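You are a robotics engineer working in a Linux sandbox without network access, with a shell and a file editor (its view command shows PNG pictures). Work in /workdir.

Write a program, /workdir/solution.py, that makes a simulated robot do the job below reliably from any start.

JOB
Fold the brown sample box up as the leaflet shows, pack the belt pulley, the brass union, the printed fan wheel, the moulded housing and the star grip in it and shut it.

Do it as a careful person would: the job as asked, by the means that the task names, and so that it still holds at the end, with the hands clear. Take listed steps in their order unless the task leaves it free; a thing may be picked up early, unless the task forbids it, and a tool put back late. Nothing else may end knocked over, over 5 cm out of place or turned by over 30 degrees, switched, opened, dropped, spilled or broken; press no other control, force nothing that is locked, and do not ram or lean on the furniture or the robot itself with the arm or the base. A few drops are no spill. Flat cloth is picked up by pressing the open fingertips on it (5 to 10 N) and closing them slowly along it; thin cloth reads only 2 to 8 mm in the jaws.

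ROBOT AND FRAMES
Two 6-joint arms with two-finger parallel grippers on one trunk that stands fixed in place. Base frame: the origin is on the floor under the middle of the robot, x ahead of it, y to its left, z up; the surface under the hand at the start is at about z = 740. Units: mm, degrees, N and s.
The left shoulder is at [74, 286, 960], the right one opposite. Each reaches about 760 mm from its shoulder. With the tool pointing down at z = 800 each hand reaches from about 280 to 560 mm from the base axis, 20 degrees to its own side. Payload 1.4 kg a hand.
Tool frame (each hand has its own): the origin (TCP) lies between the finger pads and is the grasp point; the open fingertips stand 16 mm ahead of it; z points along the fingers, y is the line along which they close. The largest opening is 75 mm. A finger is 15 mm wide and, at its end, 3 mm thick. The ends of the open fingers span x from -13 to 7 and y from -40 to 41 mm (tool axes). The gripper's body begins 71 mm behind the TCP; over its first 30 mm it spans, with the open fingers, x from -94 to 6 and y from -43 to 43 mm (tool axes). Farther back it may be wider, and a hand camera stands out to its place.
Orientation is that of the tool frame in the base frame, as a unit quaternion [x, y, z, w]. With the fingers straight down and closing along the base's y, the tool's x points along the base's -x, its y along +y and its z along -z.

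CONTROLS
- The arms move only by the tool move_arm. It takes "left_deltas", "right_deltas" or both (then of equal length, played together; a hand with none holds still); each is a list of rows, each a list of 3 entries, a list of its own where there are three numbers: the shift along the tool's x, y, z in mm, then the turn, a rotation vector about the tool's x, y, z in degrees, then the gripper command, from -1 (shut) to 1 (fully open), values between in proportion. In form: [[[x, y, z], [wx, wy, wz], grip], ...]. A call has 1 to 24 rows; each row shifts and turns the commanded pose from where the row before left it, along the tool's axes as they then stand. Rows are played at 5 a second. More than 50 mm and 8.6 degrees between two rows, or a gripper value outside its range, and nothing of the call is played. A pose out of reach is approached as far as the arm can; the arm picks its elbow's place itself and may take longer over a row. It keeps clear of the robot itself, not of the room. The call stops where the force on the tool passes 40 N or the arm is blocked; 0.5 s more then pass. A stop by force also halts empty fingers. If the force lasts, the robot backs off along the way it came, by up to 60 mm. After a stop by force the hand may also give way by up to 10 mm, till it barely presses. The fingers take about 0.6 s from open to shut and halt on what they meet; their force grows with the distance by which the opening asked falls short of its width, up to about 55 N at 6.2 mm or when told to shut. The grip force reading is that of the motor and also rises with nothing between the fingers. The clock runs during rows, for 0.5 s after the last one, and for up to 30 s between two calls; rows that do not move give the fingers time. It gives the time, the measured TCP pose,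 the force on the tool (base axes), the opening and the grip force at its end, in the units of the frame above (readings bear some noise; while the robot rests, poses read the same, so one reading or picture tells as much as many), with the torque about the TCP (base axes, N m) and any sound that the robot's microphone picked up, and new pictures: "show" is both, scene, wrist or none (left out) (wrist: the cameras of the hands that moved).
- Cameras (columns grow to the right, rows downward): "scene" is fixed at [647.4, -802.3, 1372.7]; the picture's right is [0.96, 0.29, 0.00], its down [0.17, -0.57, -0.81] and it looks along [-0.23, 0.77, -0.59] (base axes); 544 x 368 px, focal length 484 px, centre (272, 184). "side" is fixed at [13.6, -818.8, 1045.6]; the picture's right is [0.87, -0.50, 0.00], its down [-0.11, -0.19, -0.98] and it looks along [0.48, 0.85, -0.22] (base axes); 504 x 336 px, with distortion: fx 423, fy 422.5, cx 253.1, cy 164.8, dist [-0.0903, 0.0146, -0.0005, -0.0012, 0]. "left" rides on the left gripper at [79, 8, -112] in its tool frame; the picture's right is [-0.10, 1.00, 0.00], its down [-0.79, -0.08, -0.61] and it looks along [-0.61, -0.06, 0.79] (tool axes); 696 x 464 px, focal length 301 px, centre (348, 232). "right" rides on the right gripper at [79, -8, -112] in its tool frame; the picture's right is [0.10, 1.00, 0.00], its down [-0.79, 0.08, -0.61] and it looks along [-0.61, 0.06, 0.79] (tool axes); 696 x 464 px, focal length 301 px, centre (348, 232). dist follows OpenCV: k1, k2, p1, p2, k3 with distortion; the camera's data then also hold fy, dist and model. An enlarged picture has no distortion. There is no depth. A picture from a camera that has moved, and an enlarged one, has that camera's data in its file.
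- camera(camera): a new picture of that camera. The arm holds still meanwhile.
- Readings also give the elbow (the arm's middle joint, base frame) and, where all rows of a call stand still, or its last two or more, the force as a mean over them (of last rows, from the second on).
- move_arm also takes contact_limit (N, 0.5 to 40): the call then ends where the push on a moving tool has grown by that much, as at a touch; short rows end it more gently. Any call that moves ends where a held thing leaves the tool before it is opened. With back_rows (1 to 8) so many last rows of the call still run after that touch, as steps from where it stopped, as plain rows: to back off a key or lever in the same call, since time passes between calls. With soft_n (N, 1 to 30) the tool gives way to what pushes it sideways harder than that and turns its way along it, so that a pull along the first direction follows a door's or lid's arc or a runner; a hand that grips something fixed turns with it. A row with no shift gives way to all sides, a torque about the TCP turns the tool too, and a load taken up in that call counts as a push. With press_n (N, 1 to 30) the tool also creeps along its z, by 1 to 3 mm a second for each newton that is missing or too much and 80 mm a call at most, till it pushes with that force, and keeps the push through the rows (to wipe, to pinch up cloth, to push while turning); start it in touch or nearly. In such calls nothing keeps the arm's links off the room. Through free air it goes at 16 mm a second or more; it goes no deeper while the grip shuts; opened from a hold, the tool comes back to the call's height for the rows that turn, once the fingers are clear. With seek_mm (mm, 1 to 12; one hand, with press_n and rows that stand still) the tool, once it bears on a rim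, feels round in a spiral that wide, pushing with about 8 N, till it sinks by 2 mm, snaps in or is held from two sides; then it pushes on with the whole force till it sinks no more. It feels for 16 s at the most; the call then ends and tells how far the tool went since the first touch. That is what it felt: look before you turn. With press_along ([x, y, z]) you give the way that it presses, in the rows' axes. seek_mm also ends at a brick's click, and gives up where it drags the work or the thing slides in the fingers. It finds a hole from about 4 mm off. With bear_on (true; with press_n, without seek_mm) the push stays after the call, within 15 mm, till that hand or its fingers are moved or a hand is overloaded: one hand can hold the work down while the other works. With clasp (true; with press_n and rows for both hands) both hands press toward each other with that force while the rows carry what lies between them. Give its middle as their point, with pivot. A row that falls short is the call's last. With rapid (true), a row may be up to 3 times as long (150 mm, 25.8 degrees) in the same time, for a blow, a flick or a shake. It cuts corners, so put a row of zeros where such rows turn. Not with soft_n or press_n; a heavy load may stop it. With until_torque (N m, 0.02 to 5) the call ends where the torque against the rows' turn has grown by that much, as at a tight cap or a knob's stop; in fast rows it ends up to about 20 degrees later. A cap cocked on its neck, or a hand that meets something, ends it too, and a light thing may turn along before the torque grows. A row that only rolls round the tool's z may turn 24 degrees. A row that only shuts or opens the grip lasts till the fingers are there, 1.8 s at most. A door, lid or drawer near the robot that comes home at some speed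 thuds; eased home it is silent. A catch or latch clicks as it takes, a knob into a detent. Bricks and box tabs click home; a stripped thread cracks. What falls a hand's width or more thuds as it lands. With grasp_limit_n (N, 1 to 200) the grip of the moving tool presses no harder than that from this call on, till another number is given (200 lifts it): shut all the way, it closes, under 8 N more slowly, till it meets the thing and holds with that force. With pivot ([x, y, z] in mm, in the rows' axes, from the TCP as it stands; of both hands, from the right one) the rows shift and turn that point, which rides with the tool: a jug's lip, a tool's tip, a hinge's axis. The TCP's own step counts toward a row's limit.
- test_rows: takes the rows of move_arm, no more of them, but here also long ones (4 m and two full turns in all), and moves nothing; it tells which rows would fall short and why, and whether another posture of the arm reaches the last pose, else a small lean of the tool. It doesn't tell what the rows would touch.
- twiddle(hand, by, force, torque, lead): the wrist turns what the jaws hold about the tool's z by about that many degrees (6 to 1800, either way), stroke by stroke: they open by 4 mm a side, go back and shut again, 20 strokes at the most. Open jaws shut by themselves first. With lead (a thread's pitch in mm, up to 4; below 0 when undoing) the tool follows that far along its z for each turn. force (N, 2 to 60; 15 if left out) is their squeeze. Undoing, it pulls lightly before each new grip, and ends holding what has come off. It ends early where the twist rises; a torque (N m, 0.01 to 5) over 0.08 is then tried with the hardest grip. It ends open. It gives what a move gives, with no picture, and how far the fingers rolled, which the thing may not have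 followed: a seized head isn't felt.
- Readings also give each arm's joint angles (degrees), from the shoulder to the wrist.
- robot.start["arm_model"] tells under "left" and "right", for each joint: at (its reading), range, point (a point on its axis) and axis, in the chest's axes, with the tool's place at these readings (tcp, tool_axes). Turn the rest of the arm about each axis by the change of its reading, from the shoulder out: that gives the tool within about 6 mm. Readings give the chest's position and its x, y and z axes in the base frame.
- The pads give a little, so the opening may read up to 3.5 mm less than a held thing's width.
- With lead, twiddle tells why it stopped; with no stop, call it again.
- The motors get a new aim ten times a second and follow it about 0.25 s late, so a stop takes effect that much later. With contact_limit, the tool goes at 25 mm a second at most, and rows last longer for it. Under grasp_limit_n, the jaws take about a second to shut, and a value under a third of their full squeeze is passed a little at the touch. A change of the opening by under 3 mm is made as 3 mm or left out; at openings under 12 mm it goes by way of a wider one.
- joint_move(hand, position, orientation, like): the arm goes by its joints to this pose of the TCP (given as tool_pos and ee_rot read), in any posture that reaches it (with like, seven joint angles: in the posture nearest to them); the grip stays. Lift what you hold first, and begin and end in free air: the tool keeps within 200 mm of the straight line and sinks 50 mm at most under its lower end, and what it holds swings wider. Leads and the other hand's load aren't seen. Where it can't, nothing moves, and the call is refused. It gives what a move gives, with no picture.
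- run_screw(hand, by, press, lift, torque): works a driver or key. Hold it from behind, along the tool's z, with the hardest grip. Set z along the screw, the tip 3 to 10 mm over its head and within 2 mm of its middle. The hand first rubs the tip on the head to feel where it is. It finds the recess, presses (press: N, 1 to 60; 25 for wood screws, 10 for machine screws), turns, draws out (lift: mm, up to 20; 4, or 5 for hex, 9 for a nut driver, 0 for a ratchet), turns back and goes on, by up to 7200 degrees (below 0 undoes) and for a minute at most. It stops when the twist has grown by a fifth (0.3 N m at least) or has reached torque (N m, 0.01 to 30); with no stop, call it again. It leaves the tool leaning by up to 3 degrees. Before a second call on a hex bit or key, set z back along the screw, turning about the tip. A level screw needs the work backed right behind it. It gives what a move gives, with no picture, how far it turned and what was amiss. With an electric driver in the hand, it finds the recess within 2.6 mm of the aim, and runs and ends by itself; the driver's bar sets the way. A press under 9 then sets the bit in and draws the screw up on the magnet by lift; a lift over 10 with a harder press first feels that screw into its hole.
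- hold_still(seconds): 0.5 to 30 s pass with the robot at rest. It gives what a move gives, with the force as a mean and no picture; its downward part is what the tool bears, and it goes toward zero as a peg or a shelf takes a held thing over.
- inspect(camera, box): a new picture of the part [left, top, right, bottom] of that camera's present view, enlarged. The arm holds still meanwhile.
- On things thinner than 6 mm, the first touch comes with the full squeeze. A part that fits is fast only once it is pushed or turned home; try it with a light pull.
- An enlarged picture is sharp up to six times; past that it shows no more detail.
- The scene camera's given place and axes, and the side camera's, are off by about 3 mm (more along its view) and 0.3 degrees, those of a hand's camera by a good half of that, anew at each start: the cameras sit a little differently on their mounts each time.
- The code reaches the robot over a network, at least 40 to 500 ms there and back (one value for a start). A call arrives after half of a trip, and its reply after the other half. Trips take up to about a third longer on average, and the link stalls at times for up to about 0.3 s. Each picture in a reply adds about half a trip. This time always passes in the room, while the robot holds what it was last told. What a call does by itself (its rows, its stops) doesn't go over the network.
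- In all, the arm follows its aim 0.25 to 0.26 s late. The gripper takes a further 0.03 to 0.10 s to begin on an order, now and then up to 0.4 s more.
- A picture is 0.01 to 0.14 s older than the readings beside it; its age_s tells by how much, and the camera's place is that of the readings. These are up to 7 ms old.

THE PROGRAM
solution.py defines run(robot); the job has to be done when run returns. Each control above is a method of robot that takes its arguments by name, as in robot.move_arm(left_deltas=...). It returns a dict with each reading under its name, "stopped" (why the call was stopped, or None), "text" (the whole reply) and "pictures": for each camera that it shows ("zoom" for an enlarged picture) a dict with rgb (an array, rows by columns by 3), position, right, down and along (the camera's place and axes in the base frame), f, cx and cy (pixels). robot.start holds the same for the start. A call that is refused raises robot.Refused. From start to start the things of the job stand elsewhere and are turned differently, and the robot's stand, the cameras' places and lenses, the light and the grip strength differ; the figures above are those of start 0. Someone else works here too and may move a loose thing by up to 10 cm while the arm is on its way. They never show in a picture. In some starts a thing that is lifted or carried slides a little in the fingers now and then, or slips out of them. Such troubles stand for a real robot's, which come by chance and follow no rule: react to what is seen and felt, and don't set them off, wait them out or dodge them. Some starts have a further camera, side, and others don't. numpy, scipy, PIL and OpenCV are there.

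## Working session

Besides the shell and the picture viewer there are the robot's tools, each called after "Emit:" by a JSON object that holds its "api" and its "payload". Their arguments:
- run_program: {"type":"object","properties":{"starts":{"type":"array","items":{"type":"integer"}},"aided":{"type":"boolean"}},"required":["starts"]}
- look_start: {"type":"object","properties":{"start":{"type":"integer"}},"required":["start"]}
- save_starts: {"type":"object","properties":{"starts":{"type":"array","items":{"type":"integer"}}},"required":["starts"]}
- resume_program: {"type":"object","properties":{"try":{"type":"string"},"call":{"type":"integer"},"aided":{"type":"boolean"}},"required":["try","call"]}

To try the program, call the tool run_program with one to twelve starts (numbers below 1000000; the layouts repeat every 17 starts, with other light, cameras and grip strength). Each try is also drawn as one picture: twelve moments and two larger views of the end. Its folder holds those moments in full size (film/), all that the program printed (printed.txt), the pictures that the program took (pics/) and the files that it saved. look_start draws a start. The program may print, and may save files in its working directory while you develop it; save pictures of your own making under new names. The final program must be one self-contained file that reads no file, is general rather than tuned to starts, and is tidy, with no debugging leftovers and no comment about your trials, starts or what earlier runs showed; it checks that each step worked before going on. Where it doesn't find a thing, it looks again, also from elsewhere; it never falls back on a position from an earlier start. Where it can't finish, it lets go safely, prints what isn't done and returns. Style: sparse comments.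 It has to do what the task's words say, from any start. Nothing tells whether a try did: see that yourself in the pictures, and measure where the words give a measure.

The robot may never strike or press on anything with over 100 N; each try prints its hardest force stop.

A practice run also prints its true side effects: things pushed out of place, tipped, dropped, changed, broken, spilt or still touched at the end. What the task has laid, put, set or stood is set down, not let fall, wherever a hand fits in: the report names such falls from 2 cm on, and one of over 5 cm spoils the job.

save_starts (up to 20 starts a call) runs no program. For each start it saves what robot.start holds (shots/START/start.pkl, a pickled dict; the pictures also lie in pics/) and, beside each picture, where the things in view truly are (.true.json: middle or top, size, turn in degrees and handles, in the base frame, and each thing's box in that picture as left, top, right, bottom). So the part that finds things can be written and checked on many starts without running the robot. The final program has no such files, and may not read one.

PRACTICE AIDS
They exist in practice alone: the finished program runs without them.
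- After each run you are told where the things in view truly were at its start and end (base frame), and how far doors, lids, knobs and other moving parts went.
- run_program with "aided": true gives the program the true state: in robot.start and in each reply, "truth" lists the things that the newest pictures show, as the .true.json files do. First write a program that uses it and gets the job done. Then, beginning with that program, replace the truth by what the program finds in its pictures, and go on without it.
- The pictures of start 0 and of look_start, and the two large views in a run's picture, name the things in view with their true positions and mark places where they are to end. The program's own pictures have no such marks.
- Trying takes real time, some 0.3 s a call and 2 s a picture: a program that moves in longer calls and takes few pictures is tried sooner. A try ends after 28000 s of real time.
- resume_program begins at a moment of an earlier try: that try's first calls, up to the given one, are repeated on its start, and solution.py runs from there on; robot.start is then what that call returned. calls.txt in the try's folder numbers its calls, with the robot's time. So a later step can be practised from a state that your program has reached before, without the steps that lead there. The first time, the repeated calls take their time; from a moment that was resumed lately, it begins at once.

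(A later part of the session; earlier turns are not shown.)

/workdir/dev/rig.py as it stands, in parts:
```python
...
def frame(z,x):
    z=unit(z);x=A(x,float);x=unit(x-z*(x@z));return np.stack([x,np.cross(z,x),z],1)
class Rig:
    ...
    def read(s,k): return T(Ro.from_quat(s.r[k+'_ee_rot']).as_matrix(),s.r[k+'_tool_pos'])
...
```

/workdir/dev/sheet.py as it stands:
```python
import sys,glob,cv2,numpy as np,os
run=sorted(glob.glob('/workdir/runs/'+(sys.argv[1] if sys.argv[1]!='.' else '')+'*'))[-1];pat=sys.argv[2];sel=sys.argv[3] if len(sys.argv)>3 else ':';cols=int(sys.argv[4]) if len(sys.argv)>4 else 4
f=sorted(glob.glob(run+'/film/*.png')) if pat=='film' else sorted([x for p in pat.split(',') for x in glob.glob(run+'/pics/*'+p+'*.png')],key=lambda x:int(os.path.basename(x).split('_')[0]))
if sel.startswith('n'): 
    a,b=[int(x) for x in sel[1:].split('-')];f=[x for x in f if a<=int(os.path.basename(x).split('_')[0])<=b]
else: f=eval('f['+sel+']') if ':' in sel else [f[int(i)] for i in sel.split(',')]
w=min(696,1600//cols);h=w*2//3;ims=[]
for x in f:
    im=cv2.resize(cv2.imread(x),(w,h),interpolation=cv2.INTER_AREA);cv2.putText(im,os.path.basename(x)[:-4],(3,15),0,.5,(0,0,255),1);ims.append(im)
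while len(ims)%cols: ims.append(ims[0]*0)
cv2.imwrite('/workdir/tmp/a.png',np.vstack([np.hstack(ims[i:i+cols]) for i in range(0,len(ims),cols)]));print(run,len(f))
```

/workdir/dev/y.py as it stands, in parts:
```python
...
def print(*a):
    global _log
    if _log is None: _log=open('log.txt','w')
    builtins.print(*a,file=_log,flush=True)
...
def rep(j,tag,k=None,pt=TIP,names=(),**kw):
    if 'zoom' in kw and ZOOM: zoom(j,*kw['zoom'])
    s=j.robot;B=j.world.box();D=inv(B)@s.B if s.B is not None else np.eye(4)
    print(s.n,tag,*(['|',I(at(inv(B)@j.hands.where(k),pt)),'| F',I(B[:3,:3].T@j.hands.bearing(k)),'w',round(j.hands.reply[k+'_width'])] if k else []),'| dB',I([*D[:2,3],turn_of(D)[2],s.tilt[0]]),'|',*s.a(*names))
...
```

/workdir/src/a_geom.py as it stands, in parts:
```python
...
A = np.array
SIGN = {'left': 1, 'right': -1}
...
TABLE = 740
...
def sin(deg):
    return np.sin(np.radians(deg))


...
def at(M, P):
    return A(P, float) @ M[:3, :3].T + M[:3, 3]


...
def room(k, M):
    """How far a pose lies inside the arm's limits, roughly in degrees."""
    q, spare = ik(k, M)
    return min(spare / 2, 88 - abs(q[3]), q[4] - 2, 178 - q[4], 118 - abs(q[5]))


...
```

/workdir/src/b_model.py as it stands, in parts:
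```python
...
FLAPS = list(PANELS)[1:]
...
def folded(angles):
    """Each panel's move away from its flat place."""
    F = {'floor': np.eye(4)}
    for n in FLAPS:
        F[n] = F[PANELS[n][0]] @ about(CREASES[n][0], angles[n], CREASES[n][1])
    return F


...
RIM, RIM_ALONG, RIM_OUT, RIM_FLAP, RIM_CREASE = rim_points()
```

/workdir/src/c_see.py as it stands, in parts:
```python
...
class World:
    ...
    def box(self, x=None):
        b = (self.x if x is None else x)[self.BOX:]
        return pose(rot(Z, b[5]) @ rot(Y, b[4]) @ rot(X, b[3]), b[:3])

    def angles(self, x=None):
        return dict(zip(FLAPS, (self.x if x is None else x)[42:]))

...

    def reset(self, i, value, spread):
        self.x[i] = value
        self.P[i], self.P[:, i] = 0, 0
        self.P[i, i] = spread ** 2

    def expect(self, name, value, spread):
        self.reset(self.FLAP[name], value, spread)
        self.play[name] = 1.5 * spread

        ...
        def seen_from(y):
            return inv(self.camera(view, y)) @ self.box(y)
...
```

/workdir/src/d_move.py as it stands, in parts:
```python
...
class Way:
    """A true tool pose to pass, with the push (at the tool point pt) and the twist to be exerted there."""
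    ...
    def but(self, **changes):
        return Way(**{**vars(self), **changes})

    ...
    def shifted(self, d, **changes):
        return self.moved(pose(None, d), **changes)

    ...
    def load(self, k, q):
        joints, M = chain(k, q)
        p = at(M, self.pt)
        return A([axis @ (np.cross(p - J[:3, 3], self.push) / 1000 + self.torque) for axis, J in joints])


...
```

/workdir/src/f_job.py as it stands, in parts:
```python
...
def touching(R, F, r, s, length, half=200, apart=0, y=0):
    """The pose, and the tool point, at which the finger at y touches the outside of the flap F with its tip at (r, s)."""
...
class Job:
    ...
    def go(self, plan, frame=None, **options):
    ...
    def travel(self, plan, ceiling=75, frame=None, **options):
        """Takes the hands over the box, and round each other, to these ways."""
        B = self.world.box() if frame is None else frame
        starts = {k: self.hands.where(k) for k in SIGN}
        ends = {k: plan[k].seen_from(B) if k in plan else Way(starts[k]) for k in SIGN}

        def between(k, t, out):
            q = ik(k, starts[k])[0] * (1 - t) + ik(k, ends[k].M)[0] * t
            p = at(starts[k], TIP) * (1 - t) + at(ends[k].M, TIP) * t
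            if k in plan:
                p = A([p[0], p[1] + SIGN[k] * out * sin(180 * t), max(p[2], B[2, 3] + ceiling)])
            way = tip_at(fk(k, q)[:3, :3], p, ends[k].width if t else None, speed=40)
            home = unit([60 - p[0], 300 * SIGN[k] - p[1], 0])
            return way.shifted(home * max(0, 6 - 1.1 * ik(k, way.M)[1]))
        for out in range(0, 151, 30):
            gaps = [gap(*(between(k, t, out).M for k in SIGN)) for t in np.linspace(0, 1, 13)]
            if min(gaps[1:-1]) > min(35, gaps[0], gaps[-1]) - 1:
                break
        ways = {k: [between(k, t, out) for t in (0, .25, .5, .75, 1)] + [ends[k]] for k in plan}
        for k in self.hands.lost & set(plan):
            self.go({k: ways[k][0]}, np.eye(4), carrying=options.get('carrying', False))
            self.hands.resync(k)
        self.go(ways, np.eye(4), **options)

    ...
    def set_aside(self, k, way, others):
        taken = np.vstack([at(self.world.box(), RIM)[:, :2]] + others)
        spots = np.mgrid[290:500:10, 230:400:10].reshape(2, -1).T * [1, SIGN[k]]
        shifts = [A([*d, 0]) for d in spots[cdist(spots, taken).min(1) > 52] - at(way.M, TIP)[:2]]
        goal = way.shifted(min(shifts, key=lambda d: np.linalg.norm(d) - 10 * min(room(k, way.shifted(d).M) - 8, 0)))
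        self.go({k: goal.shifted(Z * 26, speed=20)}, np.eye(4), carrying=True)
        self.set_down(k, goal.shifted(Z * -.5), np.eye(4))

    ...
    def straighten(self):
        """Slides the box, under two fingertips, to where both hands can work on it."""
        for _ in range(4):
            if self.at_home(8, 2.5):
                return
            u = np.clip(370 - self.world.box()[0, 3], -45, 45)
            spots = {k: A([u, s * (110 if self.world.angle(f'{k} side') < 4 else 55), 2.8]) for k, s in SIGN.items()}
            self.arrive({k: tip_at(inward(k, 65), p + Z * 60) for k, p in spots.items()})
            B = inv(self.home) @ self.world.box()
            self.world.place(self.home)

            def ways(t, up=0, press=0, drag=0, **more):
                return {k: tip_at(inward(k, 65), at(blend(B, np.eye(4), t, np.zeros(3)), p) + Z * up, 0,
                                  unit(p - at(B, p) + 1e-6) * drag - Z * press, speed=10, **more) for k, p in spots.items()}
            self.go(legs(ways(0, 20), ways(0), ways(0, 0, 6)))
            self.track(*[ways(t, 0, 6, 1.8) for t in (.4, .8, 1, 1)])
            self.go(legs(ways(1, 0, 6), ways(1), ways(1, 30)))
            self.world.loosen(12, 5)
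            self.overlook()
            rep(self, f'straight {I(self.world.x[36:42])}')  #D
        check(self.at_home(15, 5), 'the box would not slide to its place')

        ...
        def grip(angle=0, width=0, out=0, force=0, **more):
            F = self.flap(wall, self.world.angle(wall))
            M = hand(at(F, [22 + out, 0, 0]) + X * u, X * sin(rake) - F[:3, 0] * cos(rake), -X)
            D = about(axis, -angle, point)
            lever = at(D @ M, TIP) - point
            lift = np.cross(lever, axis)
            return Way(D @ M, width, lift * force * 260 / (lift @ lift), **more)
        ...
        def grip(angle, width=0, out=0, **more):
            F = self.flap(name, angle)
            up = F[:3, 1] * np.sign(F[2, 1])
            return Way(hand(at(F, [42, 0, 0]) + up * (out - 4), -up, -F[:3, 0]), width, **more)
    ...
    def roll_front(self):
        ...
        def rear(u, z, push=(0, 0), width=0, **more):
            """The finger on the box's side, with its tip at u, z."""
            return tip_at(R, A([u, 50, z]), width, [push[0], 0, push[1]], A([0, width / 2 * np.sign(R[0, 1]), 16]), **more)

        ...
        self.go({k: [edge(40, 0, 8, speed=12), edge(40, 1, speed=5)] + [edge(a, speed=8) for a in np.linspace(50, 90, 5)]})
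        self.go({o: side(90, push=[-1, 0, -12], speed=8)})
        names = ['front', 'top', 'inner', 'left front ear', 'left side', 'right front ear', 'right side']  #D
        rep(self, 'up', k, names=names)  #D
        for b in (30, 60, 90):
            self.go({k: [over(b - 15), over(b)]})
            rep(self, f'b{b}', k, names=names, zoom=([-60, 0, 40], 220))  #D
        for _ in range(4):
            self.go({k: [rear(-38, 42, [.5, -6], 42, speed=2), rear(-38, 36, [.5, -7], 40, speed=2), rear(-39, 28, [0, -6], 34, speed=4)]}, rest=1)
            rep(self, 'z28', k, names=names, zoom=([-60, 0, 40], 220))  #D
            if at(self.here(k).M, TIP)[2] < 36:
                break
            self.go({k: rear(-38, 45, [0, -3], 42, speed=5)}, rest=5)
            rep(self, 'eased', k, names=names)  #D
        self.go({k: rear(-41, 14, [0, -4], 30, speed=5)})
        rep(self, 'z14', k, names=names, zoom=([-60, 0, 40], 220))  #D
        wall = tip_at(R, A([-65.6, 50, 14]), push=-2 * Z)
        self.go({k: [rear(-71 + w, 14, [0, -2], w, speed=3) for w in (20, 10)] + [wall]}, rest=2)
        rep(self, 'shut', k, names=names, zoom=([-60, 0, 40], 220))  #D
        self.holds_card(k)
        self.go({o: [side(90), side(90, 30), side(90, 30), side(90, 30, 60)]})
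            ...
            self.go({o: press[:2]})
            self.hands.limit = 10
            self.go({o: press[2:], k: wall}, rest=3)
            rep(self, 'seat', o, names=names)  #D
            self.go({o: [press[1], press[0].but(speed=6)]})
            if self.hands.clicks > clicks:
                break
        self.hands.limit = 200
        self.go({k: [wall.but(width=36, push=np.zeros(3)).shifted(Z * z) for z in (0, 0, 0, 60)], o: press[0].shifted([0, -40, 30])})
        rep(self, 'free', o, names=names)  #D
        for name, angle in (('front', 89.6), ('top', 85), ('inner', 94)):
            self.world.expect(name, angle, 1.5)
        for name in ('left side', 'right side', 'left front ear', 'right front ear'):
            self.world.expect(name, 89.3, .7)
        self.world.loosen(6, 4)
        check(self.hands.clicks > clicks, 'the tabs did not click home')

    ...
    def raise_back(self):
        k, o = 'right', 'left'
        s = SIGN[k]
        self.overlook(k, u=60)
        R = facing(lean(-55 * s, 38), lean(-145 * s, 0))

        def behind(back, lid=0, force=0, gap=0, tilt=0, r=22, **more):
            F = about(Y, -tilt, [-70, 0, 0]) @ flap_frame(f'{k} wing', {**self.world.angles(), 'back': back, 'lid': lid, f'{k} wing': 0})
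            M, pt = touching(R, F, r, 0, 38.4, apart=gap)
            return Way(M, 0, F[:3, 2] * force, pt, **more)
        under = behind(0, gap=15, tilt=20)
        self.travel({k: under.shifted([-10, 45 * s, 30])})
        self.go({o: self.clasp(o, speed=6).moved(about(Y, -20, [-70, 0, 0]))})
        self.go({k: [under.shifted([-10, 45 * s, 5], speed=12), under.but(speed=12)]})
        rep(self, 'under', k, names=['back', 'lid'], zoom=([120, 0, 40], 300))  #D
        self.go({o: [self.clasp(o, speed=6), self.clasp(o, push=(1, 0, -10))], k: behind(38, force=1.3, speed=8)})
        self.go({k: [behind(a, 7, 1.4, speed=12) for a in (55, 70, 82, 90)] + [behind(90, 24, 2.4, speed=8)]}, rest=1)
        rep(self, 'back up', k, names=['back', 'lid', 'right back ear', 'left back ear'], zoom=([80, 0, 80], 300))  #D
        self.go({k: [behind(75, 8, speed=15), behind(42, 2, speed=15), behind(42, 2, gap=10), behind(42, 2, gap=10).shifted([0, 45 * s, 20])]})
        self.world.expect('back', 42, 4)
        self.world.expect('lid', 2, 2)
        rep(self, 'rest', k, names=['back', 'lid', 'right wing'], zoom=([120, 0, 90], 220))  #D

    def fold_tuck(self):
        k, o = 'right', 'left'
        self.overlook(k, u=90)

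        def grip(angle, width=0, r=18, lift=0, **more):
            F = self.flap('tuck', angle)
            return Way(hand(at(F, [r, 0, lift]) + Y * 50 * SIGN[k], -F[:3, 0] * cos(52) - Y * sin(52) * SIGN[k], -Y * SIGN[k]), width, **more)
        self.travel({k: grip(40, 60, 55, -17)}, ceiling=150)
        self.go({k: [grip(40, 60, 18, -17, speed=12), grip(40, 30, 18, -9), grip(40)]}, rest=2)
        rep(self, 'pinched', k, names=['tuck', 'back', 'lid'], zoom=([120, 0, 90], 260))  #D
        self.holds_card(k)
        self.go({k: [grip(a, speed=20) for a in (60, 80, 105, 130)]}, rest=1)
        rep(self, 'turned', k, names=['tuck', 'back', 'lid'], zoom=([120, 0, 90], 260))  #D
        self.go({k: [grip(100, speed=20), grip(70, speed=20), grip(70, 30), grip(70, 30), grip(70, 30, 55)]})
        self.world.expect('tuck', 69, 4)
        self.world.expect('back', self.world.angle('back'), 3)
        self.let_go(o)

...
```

```bash
cd /workdir && dev/lg | cut -c1-150 | grep -v "CLASH.*box" | tail -n +10
```

```text
116 let go | -156 52 78 | F -4 4 1 w 0 | dB 3 -2 -1 0 | 33.1 1.2
118 up | -77 49 84 | F 3 -1 -3 w 0 | dB 3 -3 -1 0 | 78.5 8.3 7.2 83.0 58.4 88.6 88.5
119 b30 | -59 50 79 | F 7 -4 -2 w 25 | dB 6 -1 -2 0 | 90.7 19.0 12.6 99.0 59.0 90.2 88.6
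120 b60 | -51 49 70 | F 1 1 -5 w 38 | dB 6 -1 -3 0 | 90.6 42.3 14.1 110.0 64.2 90.1 88.7
121 b90 | -48 47 56 | F -1 -0 -8 w 45 | dB 6 -1 -2 0 | 90.5 66.0 13.9 119.8 79.1 90.0 88.7
122 z28 | -46 46 43 | F 2 -2 -13 w 36 | dB 6 -2 -2 0 | 89.5 86.8 13.1 112.1 91.8 89.6 88.9
123 eased | -50 47 47 | F 0 1 -1 w 42 | dB 6 -2 -2 0 | 86.8 87.2 8.8 101.7 88.8 89.4 88.8
124 z28 | -49 46 40 | F 2 -1 -11 w 36 | dB 5 -2 -2 0 | 86.7 94.2 15.5 96.6 91.7 89.4 89.3
125 eased | -51 47 45 | F -2 1 -2 w 42 | dB 5 -2 -2 0 | 85.3 91.4 9.1 89.2 89.0 89.2 89.0
126 z28 | -50 47 33 | F 0 1 -8 w 34 | dB 5 -2 -2 0 | 87.7 96.2 26.7 89.5 89.9 90.0 89.7
127 z14 | -51 47 21 | F -1 0 -7 w 30 | dB 4 -2 -2 0 | 88.1 96.6 46.1 89.9 90.0 89.9 89.8
128 shut | -59 48 21 | F 1 -1 -4 w 9 | dB 5 -2 -2 0 | 89.8 71.3 108.9 89.6 88.3 89.6 89.1
SOUND 131 heard: click, click
131 seat | -59 -46 51 | F -0 -1 -21 w 0 | dB 5 -1 -1 1 | 89.6 81.5 99.0 89.6 88.8 89.6 88.9
133 free | -61 -87 95 | F 0 -1 1 w 0 | dB 3 -1 -1 0 | 89.4 81.4 97.5 89.6 88.8 89.6 88.9
# back ears 133 365
  look 138 left [170  14] [ 0.6 -0.8 -0.2]
141 ear flat | 35 87 23 | F -2 2 1 w 10 | dB 3 -4 -1 0 | 172.0
142 ear rest | 81 77 68 | F 1 -0 1 w 44 | dB 3 -4 -1 0 | 90.3
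  look 146 right [171  14] [ 2.5  0.6 -0.1]
148 ear flat | 36 -90 23 | F -1 -2 1 w 10 | dB 2 -3 -1 0 | 172.0
149 ear rest | 84 -81 71 | F -7 -4 2 w 44 | dB 2 -3 -1 0 | 89.9
# back 149 414
  look 150 right [153  19] [-1.   0.3  0.3]
CLASH 151 beam left 7
153 under | 182 -111 41 | F 1 1 -2 w 0 | dB -5 -3 0 19 | (-0.0) 0.0
155 back up | 59 -123 99 | F -3 3 2 w 0 | dB 3 -5 -2 3 | (-0.0) 12.1 90.1 (90.1)
156 rest | 180 -156 63 | F 2 -1 -2 w 0 | dB 5 -3 0 1 | (-0.0) (12.1) 0.7
# tuck 156 436
LIMIT 157 right 9 82 14 89 37 103 -30
LIMIT 158 right 9 86 14 85 37 104 -16
159 pinched | 199 -56 95 | F -2 -0 1 w 0 | dB 0 -3 -0 1 | -0.0 (-0.0) -2.3
FAILED 159 tuck the card is not between the fingers [1208, 793, 22]
```

```bash
cd /workdir && grep -h -A4 "^# back [0-9]" runs/04*/log.txt | cut -c1-130 | head -20; grep -h " back up\| pinched" runs/0[34]*/log.txt | cut -c1-130 | head -20; python3 - <<'E'
import pickle,numpy as np
np.set_printoptions(precision=1,suppress=True,linewidth=200)
V=pickle.load(open('runs/058_start0/views.pkl','rb'))
m=pickle.load(open('runs/058_start0/marks.pkl','rb'))
for k in ('tuck','end'): print(pickle.loads(m[k])['world']['x'][36:])
print([(v['n'],v['k']) for v in V])
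E
ls runs/058_start0/pics | tail -5
```

```text
131 back up | 80 -118 101 | F -5 2 3 w 0 | dB 7 2 -1 2 | (-0.0) (8.5) 91.0 (91.5)
139 pinched | 151 -106 92 | F -3 2 0 w 2 | dB 7 3 -1 0 | 29.1 (41.6) 3.0
139 pinched | 150 -105 90 | F -2 1 1 w 2 | dB 5 -3 -1 0 | 30.3 (41.6) 2.2
160 pinched | 156 105 88 | F 5 0 1 w 2 | dB 7 -5 -2 0 | 30.2 (41.6) 2.9
179 pinched | 86 89 82 | F -2 1 0 w 0 | dB 10 -7 -5 0 | (-0.8) 38.0 0.0
139 pinched | 196 -52 144 | F -9 1 0 w 2 | dB 6 -4 -1 0 | 38.4 (40.8) 4.4
148 pinched | 152 106 89 | F -1 -3 -1 w 2 | dB 7 -5 0 0 | 39.9 41.1 36.2 5.4 53.2
148 pinched | 151 104 89 | F -1 -2 1 w 2 | dB 5 -3 0 0 | 40.3 40.7 36.6 5.1 53.1
148 pinched | 151 104 89 | F -1 -3 0 w 2 | dB 7 -4 0 0 | 39.9 40.9 36.8 5.2 53.2
148 pinched | 151 104 89 | F -1 -3 0 w 2 | dB 7 -4 0 0 | 39.9 40.9 36.8 5.2 53.2
139 pinched | 197 -51 142 | F -2 1 -0 w 2 | dB 5 -4 -1 0 | 39.4 (39.9) 4.4
147 pinched | 152 105 89 | F -3 -3 0 w 2 | dB 5 -4 0 1 | 40.2 40.6 35.8 6.6 67.6
[338.3   0.6 740.    0.    0.   -0.2  92.5  85.   94.   42.    2.   -0.   91.5  85.   88.    0.5  87.9  85.9  90.    0. ]
[342.7   1.3 740.    0.    0.    0.3  92.5  85.   94.   34.1   0.2  -0.   91.3  85.   88.5   0.6  87.8  85.9  90.    0. ]
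[(105, 'right'), (105, 'left'), (112, 'right'), (112, 'left'), (134, 'left'), (134, 'right'), (138, 'left'), (146, 'right'), (150, 'right'), (157, 'right')]
185_right.png
190_right.json
190_right.png
198_right.json
198_right.png
```

View /workdir/runs/058_start0/film.png

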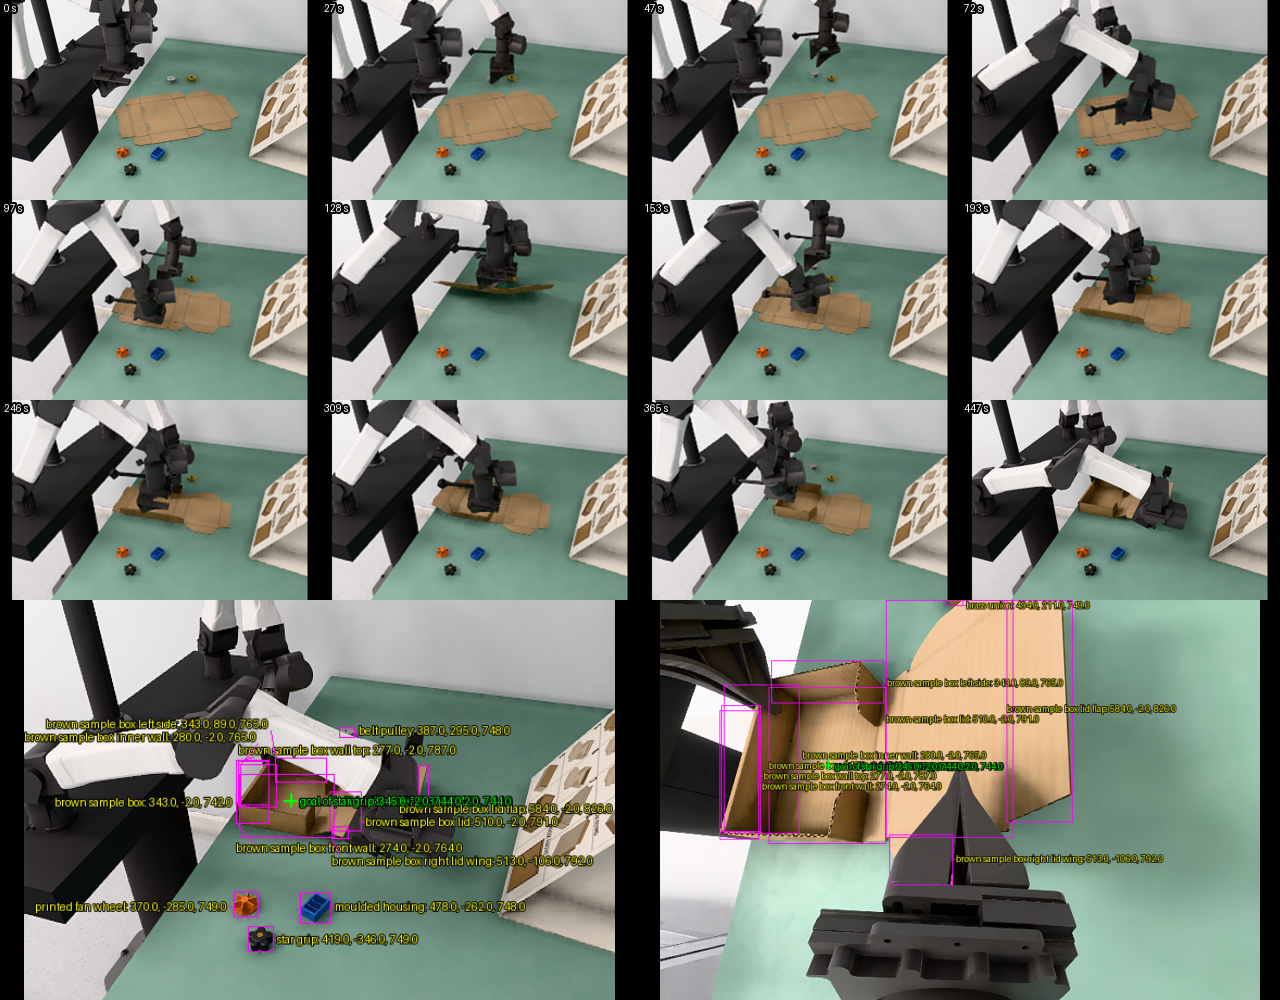

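```bash
cd /workdir && cat tmp/v3.py | head -30; cat tmp/lib.py | head -30; python3 tmp/v3.py 058_start0 150r,157r; ls -la tmp/a.png
```

```text
exec(open('/workdir/tmp/lib.py').read())
run=sorted(glob.glob('/workdir/runs/'+sys.argv[1]+'*'))[-1];V=pickle.load(open(run+'/views.pkl','rb'));ims=[]
for d in V:
    if f"{d['n']}{d['k'][0]}" not in sys.argv[2].split(','): continue
    W=World(740);W.x,W.P=d['x'].copy(),d['P'].copy();v=View(d['k'],d['pic'],d['tool'],d['q'],d['width']);a0=W.angles();W.play=d["play"]
    x,P,g=W.fit(v,W.P,np.zeros(len(W.x)));im=np.ascontiguousarray(v.pic['rgb'][...,::-1])
    m,n,px,J,fl=W.outline(v,x);ins,out=(sample(v.kind,(m+n*(s*(1.5+px))[:,None])[None])[0] for s in(-1,1))
    for a,b,i,o in zip(m,n,ins,out): cv2.line(im,tuple(np.round(a).astype(int)),tuple(np.round(a+b*4).astype(int)),(0,0,255) if i<-.6 else (255,0,255) if o>.6 else (255,0,0),1)
    ims.append(im);g=dict(zip(FLAPS,g.T));a=W.angles(x)
    print(d['n'],d['k'],' '.join(f"{n}:{a0[n]:.0f}>{a[n]:.0f}/{d['ang'].get(n,[-1])[0]:.0f}#{g[n][0]}-{g[n][1]}" for n in FLAPS if g[n][1]>1))
sheet(ims,2)
import pickle,time,glob,json,sys
exec(''.join(open(f).read() for f in sorted(glob.glob('/workdir/src/[abc]*.py'))))
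np.set_printoptions(precision=1,suppress=True,linewidth=200)
def draw(W,v,col=(0,0,255),im=None,sc=1):
    if im is None: im=cv2.resize(v.pic['rgb'][...,::-1],None,fx=sc,fy=sc,interpolation=cv2.INTER_CUBIC)
    m,n,px,J,fl=W.outline(v,W.x)
    for a,b in zip((m+.5)*sc-.5,n): cv2.line(im,tuple(np.round(a).astype(int)),tuple(np.round(a+b*3).astype(int)),col,1)
    return im
def sheet(ims,c):
    while len(ims)%c: ims.append(ims[0]*0)
    cv2.imwrite('/workdir/tmp/a.png',np.vstack([np.hstack(ims[i:i+c]) for i in range(0,len(ims),c)]))
150 right top:85>85/82#0-7 left side:92>91/91#29-3 left front ear:85>85/90#0-8
157 right left wing:0>1/1#9-3
-rw-r--r-- 1 agent agent 819377 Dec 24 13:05 tmp/a.png
```

View /workdir/tmp/a.png

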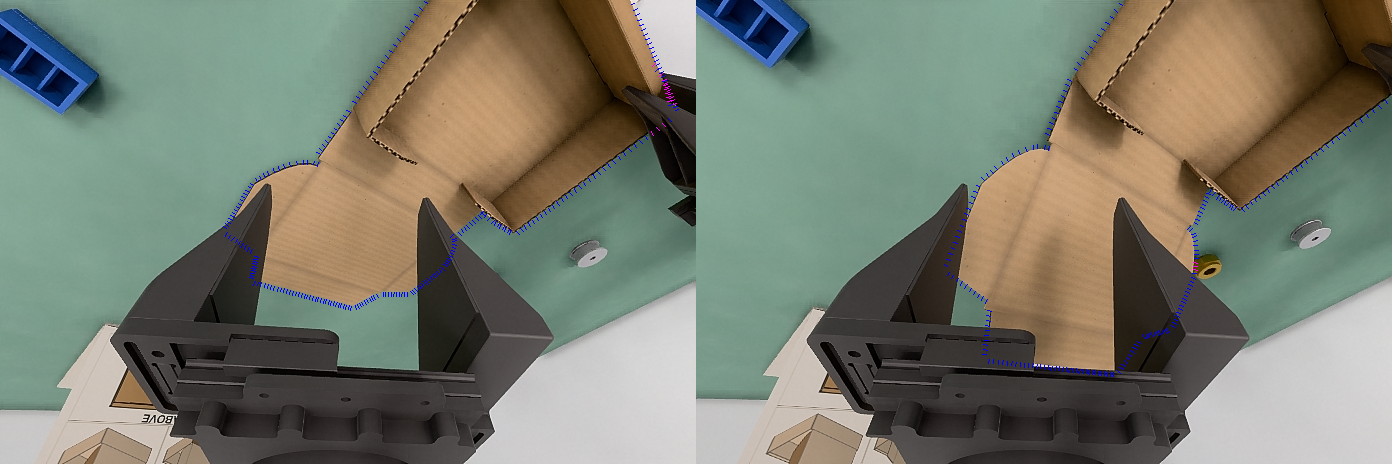

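```bash
cd /workdir && python3 - <<'E'
p='src/f_job.py';s=open(p).read()
s=s.replace("""        def behind(back, lid=0, force=0, gap=0, tilt=0, r=22, **more):""","""        def behind(back, lid=0, force=0, gap=0, tilt=0, **more):""")
s=s.replace("""            M, pt = touching(R, F, r, 0, 38.4, apart=gap)
            return Way(M, 0, F[:3, 2] * force, pt, **more)
        under = behind(0, gap=15, tilt=20)
        self.travel({k: under.shifted([-10, 45 * s, 30])})""","""            M, pt = touching(R, F, 14, -10 * s, 38.4, apart=gap)
            return Way(M, 0, (F[:3, 2] - .5 * s * Y) * force, pt, **more)
        under = behind(0, gap=15, tilt=20)
        self.travel({k: under.shifted([-10, 50 * s, 30])})""")
s=s.replace("under.shifted([-10, 45 * s, 5], speed=12)","under.shifted([-10, 50 * s, 5], speed=12)")
s=s.replace("behind(42, 2, gap=10), behind(42, 2, gap=10).shifted([0, 45 * s, 20])]","behind(42, 2, gap=15), behind(42, 2, gap=15).shifted([0, 50 * s, 20])]")
s=s.replace("""        self.travel({k: grip(40, 60, 55, -17)}, ceiling=150)
        self.go({k: [grip(40, 60, 18, -17, speed=12), grip(40, 30, 18, -9), grip(40)]}, rest=2)
""","""        first = next((a for a in range(40, 65, 4) if room(k, grip(a, 68, 52, -19).M) > 4), 65)
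        self.travel({k: grip(first, 68, 52, -19)}, ceiling=150)
        self.go({k: [grip(first, 68, 18, -19, speed=12), grip(first, 30, 18, -9), grip(first)]}, rest=2)
""")
s=s.replace("for a in (60, 80, 105, 130)]}, rest=1)","for a in np.linspace(first, 130, 5)[1:]]}, rest=1)")
s=s.replace("for _ in range(4):\n            self.go({k: [rear(-38, 42","for _ in range(6):\n            self.go({k: [rear(-38, 42")
s=s.replace("rear(-38, 42, [.5, -6], 42, speed=2), rear(-38, 36, [.5, -7], 40, speed=2)","rear(-38, 38, [.5, -7], 40, speed=4)")
s=s.replace("rear(-38, 45, [0, -3], 42, speed=5)}, rest=5)","rear(-38, 45, [1, -3], 42, speed=5)}, rest=5)")
s=s.replace("""        self.go({k: [wall.but(width=36, push=np.zeros(3)).shifted(Z * z) for z in (0, 0, 0, 60)], o: press[0].shifted([0, -40, 30])})
""","""        self.go({k: [wall.but(width=36, push=np.zeros(3))] * 3})
        self.go({o: press[1:]}, rest=2)
        rep(self, 'seat', o, names=names)  #D
        self.go({o: [press[1], press[0], press[0].shifted([0, -40, 30])], k: [wall.but(width=36, push=np.zeros(3)).shifted(Z * z) for z in (0, 0, 60)]})
""")
open(p,'w').write(s)
E
python3 dev/margins.py 402,0 2>&1 | tail -5; dev/b ZOOM=False from=058_start0:back
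```

```text
            402,0                   
front       H16 B20:l               
back        B9:l                    
tuck        L6:rr                   
resume 058_start0 call 149
```

Emit:
{"api": "resume_program", "payload": {"try": "058_start0", "call": 149, "aided": true}}

```text
start 0: the program ran to its end; ended at 448 s after 10 calls; force stops 0; side effects: return box front is still touched; return box inner is still touched; picture: runs/059_start0/film.png
truly, at the start (base frame, mm): brown sample box middle [437.0, -69.0, 741.0], turned -60.0 degrees; belt pulley middle [407.0, 176.0, 748.0], turned -90.0 degrees; brown sample box inside top [439.0, -69.0, 743.0], turned -60.0 degrees; brass union middle [494.0, 211.0, 749.0], turned 12.0 degrees; printed fan wheel middle [370.0, -285.0, 749.0], turned -102.0 degrees; moulded housing middle [478.0, -262.0, 748.0], turned 70.0 degrees; star grip middle [419.0, -346.0, 749.0], turned -110.0 degrees; brown sample box left front ear middle [299.0, -17.0, 741.0], turned to -0.0 degrees (shut 90.0, open 0.0); brown sample box inner wall middle [313.0, -140.0, 741.0], turned to 0.0 degrees (shut 90.0, open 0.0); brown sample box right front ear middle [412.0, -215.0, 741.0], turned to -0.0 degrees (shut 90.0, open 0.0); brown sample box wall top middle [335.0, -128.0, 741.0], turned to -0.0 degrees (shut 90.0, open 0.0); brown sample box left side middle [380.0, 30.0, 741.0], turned to 0.0 degrees (shut 90.0, open 0.0); brown sample box front wall middle [357.0, -115.0, 741.0], turned to -0.0 degrees (shut 90.0, open 0.0); brown sample box right side middle [494.0, -169.0, 741.0], turned to 0.0 degrees (shut 90.0, open 0.0); brown sample box left back ear middle [460.0, 75.0, 741.0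], turned to 0.0 degrees (shut 90.0, open 0.0); brown sample box back wall middle [517.0, -24.0, 741.0], turned to -0.0 degrees (shut 90.0, open 0.0)
truly, at the end (base frame, mm): brown sample box middle [344.0, 1.0, 742.0], turned -89.0 degrees; belt pulley middle [387.0, 295.0, 748.0], turned -87.0 degrees; brown sample box inside top [345.0, 1.0, 743.0], turned -89.0 degrees; brass union middle [494.0, 211.0, 749.0], turned 12.0 degrees; printed fan wheel middle [370.0, -285.0, 749.0], turned -102.0 degrees; moulded housing middle [478.0, -262.0, 748.0], turned 70.0 degrees; star grip middle [419.0, -346.0, 749.0], turned -110.0 degrees; brown sample box left front ear middle [276.0, 63.0, 764.0], turned to 89.6 degrees (shut 90.0, open 0.0); brown sample box wall top middle [278.0, 0.0, 787.0], turned to 81.4 degrees (shut 90.0, open 0.0); brown sample box inner wall middle [281.0, 0.0, 766.0], turned to 99.1 degrees (shut 90.0, open 0.0); brown sample box front wall middle [274.0, 0.0, 764.0], turned to 89.6 degrees (shut 90.0, open 0.0); brown sample box left side middle [342.0, 93.0, 764.0], turned to 90.7 degrees (shut 90.0, open 0.0); brown sample box right front ear middle [279.0, -63.0, 764.0], turned to 89.6 degrees (shut 90.0, open 0.0); brown sample box left back ear middle [408.0, 68.0, 764.0], turned to 90.1 degrees (shut 90.0, open 0.0); brown sample box right lid wing middle [505.0, -99.0, 809.0], turned to 1.4 degrees (shut 90.0, open 0.0); brown sample box right back ear middle [411.0, -63.0, 764.0], turned to 89.7 degrees (shut 90.0, open 0.0)
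truly, parts that move: brown sample box left front ear turns from 90 (shut) to 0 (open) degrees: -0 at the start, -0 to 119.8 on the way, 89.6 at the end; brown sample box inner wall turns from 90 (shut) to 0 (open) degrees: 0 at the start, 0 to 108.9 on the way, 99.1 at the end; brown sample box right front ear turns from 90 (shut) to 0 (open) degrees: -0 at the start, -0 to 90.2 on the way, 89.6 at the end; brown sample box wall top turns from 90 (shut) to 0 (open) degrees: -0 at the start, -0 to 96.6 on the way, 81.4 at the end; brown sample box left side turns from 90 (shut) to 0 (open) degrees: 0 at the start, 0 to 91.8 on the way, 90.7 at the end; brown sample box front wall turns from 90 (shut) to 0 (open) degrees: -0 at the start, -0.1 to 90.7 on the way, 89.6 at the end; brown sample box right side turns from 90 (shut) to 0 (open) degrees: 0 at the start, 0 to 90.5 on the way, 90.5 at the end; brown sample box left back ear turns from 90 (shut) to 0 (open) degrees: 0 at the start, 0 to 172 on the way, 90.1 at the end
```

```bash
cd /workdir && dev/lg | cut -c1-150 | grep -v "CLASH.*box"
```

```text
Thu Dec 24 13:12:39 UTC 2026
== runs/059_start0
# back 149 414
  look 150 right [152  19] [-1.1  0.2  0.3]
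CLASH 151 beam left 7
153 under | 196 -104 28 | F 3 0 -1 w 0 | dB -4 -3 0 19 | (-0.0) -0.0
155 back up | 56 -114 111 | F -4 5 1 w 0 | dB 4 -4 -1 3 | (-0.0) 16.5 90.1 (90.1)
156 rest | 202 -151 55 | F 6 -2 -1 w 0 | dB 5 -3 0 1 | (-0.0) 2.6 1.4
# tuck 156 437
  look 157 right [104   0] [-11.8  -9.6   0. ]
159 pinched | 62 -51 182 | F -0 0 -1 w 0 | dB -1 -4 -1 0 | (-0.0) 35.6 (9.6)
FAILED 159 tuck the card is not between the fingers [1212, 793, 22]
```

```bash
cd /workdir && python3 - <<'E'
import pickle,numpy as np
np.set_printoptions(precision=1,suppress=True,linewidth=200)
m=pickle.load(open('runs/059_start0/marks.pkl','rb'))
for k in ('tuck','end'): print(pickle.loads(m[k])['world']['x'][36:])
V=pickle.load(open('runs/059_start0/views.pkl','rb'));print([(v['n'],v['k']) for v in V])
E
python3 tmp/v3.py 059_start0 150r,157r
```

```text
[338.3   0.8 740.    0.    0.   -0.3  92.5  85.   94.   42.    2.   -0.   91.4  85.   88.2   0.6  87.9  85.9  90.    0. ]
[344.5   5.1 740.    0.    0.    2.3  92.5  85.   94.   80.3   9.6  -0.   91.2  85.   89.4   0.9  87.8  85.9  90.    0. ]
[(150, 'right'), (157, 'right')]
150 right top:85>85/82#0-6 left side:92>91/91#29-2 left front ear:85>85/90#0-10
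157 right back:42>43/-0#1-18 tuck:-0>-0/-0#0-3 left back ear:88>88/90#7-3 left wing:1>1/1#0-19 right wing:0>0/2#0-37
```

View /workdir/tmp/a.png

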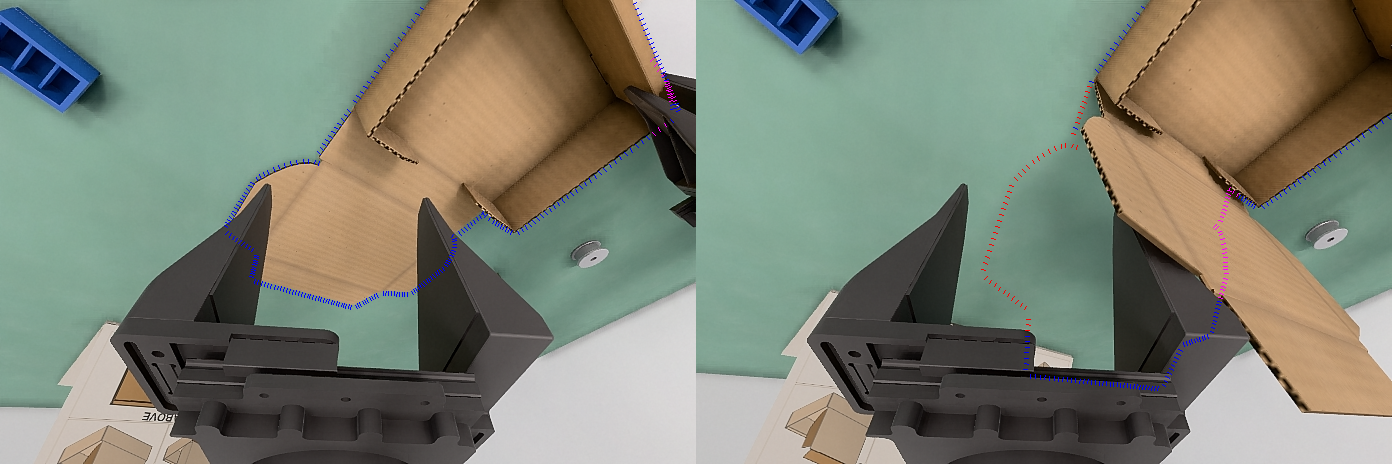

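```bash
cd /workdir && python3 - <<'E'
p='src/f_job.py';s=open(p).read()
s=s.replace("""        ends = {k: plan[k].seen_from(B) if k in plan else Way(starts[k]) for k in SIGN}
""","""        ends = {k: plan[k].seen_from(B) if k in plan else Way(starts[k]) for k in SIGN}
        rim = self.world.rim()
""")
s=s.replace("""                p = A([p[0], p[1] + SIGN[k] * out * sin(180 * t), max(p[2], B[2, 3] + ceiling)])
""","""                p[1] += SIGN[k] * out * sin(180 * t)
                below = rim[np.linalg.norm(rim[:, :2] - p[:2], axis=1) < 50, 2]
                p[2] = max(p[2], TABLE + ceiling, below.max(initial=0) + 18)
""")
s=s.replace("taken = np.vstack([at(self.world.box(), RIM)[:, :2]] + others)","taken = np.vstack([self.world.rim()[:, :2]] + others)")
s=s.replace("behind(42, 2, gap=15), behind(42, 2, gap=15).shifted([0, 50 * s, 20])]})","away, away.shifted([0, 60 * s, 10]), away.shifted([-70, 65 * s, 60])]})")
s=s.replace("        self.go({k: [behind(75, 8, speed=15), behind(42, 2, speed=15), ","        away = behind(38, 2, gap=12)\n        self.go({k: [behind(75, 8, speed=15), behind(42, 2, speed=15), ")
s=s.replace("self.world.expect('back', 42, 4)","self.world.expect('back', 39, 5)")
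s=s.replace("[behind(90, 24, 2.4, speed=8)]}, rest=1)","[behind(90, 20, 2.2, speed=8)]}, rest=1)")
open(p,'w').write(s)
p='src/c_see.py';s=open(p).read()
s=s.replace("""    def reset(self, i, value, spread):""","""    def rim(self):
        \"\"\"Points on the flaps' edges, in the base frame.\"\"\"
        F = folded(self.angles())
        return np.vstack([at(self.box() @ F[name], RIM[RIM_FLAP == i]) for i, name in enumerate(FLAPS)])

    def reset(self, i, value, spread):""")
open(p,'w').write(s)
E
python3 dev/margins.py 402,0 2>&1 | tail -5; dev/b from=058_start0:back until=tuck
```

```text
            402,0                   
back        B6:l                    
tuck        L7:r4                   
resume 058_start0 call 149
```

Emit:
{"api": "resume_program", "payload": {"try": "058_start0", "call": 149, "aided": true}}

```text
start 0: the program ran to its end; ended at 457 s after 18 calls; force stops 0; side effects: none; picture: runs/060_start0/film.png
truly, at the start (base frame, mm): brown sample box middle [437.0, -69.0, 741.0], turned -60.0 degrees; belt pulley middle [407.0, 176.0, 748.0], turned -90.0 degrees; brown sample box inside top [439.0, -69.0, 743.0], turned -60.0 degrees; brass union middle [494.0, 211.0, 749.0], turned 12.0 degrees; printed fan wheel middle [370.0, -285.0, 749.0], turned -102.0 degrees; moulded housing middle [478.0, -262.0, 748.0], turned 70.0 degrees; star grip middle [419.0, -346.0, 749.0], turned -110.0 degrees; brown sample box left front ear middle [299.0, -17.0, 741.0], turned to -0.0 degrees (shut 90.0, open 0.0); brown sample box inner wall middle [313.0, -140.0, 741.0], turned to 0.0 degrees (shut 90.0, open 0.0); brown sample box right front ear middle [412.0, -215.0, 741.0], turned to -0.0 degrees (shut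 90.0, open 0.0); brown sample box wall top middle [335.0, -128.0, 741.0], turned to -0.0 degrees (shut 90.0, open 0.0); brown sample box left side middle [380.0, 30.0, 741.0], turned to 0.0 degrees (shut 90.0, open 0.0); brown sample box front wall middle [357.0, -115.0, 741.0], turned to -0.0 degrees (shut 90.0, open 0.0); brown sample box right side middle [494.0, -169.0, 741.0], turned to 0.0 degrees (shut 90.0, open 0.0); brown sample box left back ear middle [460.0, 75.0, 741.0], turned to 0.0 degrees (shut 90.0, open 0.0); brown sample box back wall middle [517.0, -24.0, 741.0], turned to -0.0 degrees (shut 90.0, open 0.0)
truly, at the end (base frame, mm): brown sample box middle [343.0, -1.0, 741.0], turned -90.0 degrees; belt pulley middle [387.0, 295.0, 748.0], turned -87.0 degrees; brown sample box inside top [344.0, -1.0, 743.0], turned -90.0 degrees; brass union middle [494.0, 211.0, 749.0], turned 12.0 degrees; printed fan wheel middle [370.0, -285.0, 749.0], turned -102.0 degrees; moulded housing middle [478.0, -262.0, 748.0], turned 70.0 degrees; star grip middle [419.0, -346.0, 749.0], turned -110.0 degrees; brown sample box wall top middle [277.0, -1.0, 787.0], turned to 81.2 degrees (shut 90.0, open 0.0); brown sample box inner wall middle [280.0, -1.0, 765.0], turned to 97.7 degrees (shut 90.0, open 0.0); brown sample box front wall middle [273.0, -1.0, 764.0], turned to 89.4 degrees (shut 90.0, open 0.0); brown sample box left side middle [343.0, 91.0, 764.0], turned to 90.6 degrees (shut 90.0, open 0.0); brown sample box lid flap middle [559.0, -1.0, 854.0], turned to 51.8 degrees (shut 90.0, open 0.0); brown sample box right lid wing middle [505.0, -104.0, 803.0], turned to 1.4 degrees (shut 90.0, open 0.0); brown sample box lid middle [503.0, -1.0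, 801.0], turned to 0.0 degrees (shut 90.0, open 0.0); brown sample box right front ear middle [277.0, -63.0, 764.0], turned to 89.6 degrees (shut 90.0, open 0.0); brown sample box left back ear middle [408.0, 65.0, 764.0], turned to 90.1 degrees (shut 90.0, open 0.0)
truly, parts that move: brown sample box left front ear turns from 90 (shut) to 0 (open) degrees: -0 at the start, -0 to -0 on the way, -0 at the end; brown sample box inner wall turns from 90 (shut) to 0 (open) degrees: 0 at the start, 0 to 99 on the way, 97.7 at the end; brown sample box right front ear turns from 90 (shut) to 0 (open) degrees: -0 at the start, -0 to 90 on the way, 89.6 at the end; brown sample box wall top turns from 90 (shut) to 0 (open) degrees: -0 at the start, -0 to 81.9 on the way, 81.2 at the end; brown sample box left side turns from 90 (shut) to 0 (open) degrees: 0 at the start, 0 to 90.8 on the way, 90.6 at the end; brown sample box front wall turns from 90 (shut) to 0 (open) degrees: -0 at the start, -0 to 90.5 on the way, 89.4 at the end; brown sample box right side turns from 90 (shut) to 0 (open) degrees: 0 at the start, 0 to 90.5 on the way, 90.5 at the end; brown sample box left back ear turns from 90 (shut) to 0 (open) degrees: 0 at the start, 0 to 90.1 on the way, 90.1 at the end
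```

```bash
cd /workdir && dev/lg | cut -c1-150 | grep -v "CLASH.*box"; python3 dev/sheet.py . zoom 0:6 3
```

```text
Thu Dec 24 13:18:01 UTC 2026
== runs/060_start0
# back 149 414
  look 150 right [153  19] [-1.   0.1  0.3]
CLASH 151 beam left 7
154 under | 197 -103 29 | F -3 -0 1 w 0 | dB -4 -2 0 19 | (-0.0) -0.0
157 back up | 63 -114 112 | F -4 3 2 w 0 | dB 6 -2 0 3 | (-0.0) 13.2 90.1 (90.1)
159 rest | 133 -167 90 | F 1 -2 2 w 0 | dB 7 -1 0 1 | 38.9 (13.2) 1.4
# tuck 159 0
163 pinched | 211 -50 152 | F -5 -1 -2 w 4 | dB -1 -4 -1 0 | 21.7 (39.0) 3.4
165 turned | 183 -52 120 | F 0 -0 -1 w 3 | dB -1 -4 -1 0 | 102.2 (39.0) 2.2
/workdir/runs/060_start0 5
```

```bash
cd /workdir && python3 - <<'E'
import pickle,numpy as np
np.set_printoptions(precision=1,suppress=True,linewidth=200)
m=pickle.load(open('runs/060_start0/marks.pkl','rb'))
for k in ('tuck','end'): print(pickle.loads(m[k])['world']['x'][36:])
E
cat runs/060_start0/log.txt | tail -8 | cut -c1-200; tail -12 runs/060_start0/calls.txt | cut -c1-200
```

```text
[338.2   0.8 740.    0.    0.   -0.3  92.5  85.   94.   39.    2.   -0.   91.4  85.   88.3   0.6  87.9  85.9  90.    0. ]
[344.    3.1 740.    0.    0.    0.7  92.5  85.   94.   39.4   1.4  69.   91.3  85.   88.7   0.7  87.9  85.9  90.    0. ]
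  look 150 right [153  19] [-1.   0.1  0.3]
CLASH 151 beam left 7
154 under | 197 -103 29 | F -3 -0 1 w 0 | dB -4 -2 0 19 | (-0.0) -0.0
157 back up | 63 -114 112 | F -4 3 2 w 0 | dB 6 -2 0 3 | (-0.0) 13.2 90.1 (90.1)
159 rest | 133 -167 90 | F 1 -2 2 w 0 | dB 7 -1 0 1 | 38.9 (13.2) 1.4
# tuck 159 0
163 pinched | 211 -50 152 | F -5 -1 -2 w 4 | dB -1 -4 -1 0 | 21.7 (39.0) 3.4
165 turned | 183 -52 120 | F 0 -0 -1 w 3 | dB -1 -4 -1 0 | 102.2 (39.0) 2.2
156 432.8 s move_arm
157 432.8 s inspect
158 437.2 s move_arm
159 437.3 s inspect
160 441.3 s move_arm
161 446.5 s move_arm
162 448.5 s move_arm
163 448.6 s inspect
164 451.8 s move_arm
165 451.8 s inspect
166 455.4 s move_arm
167 457.4 s move_arm
```

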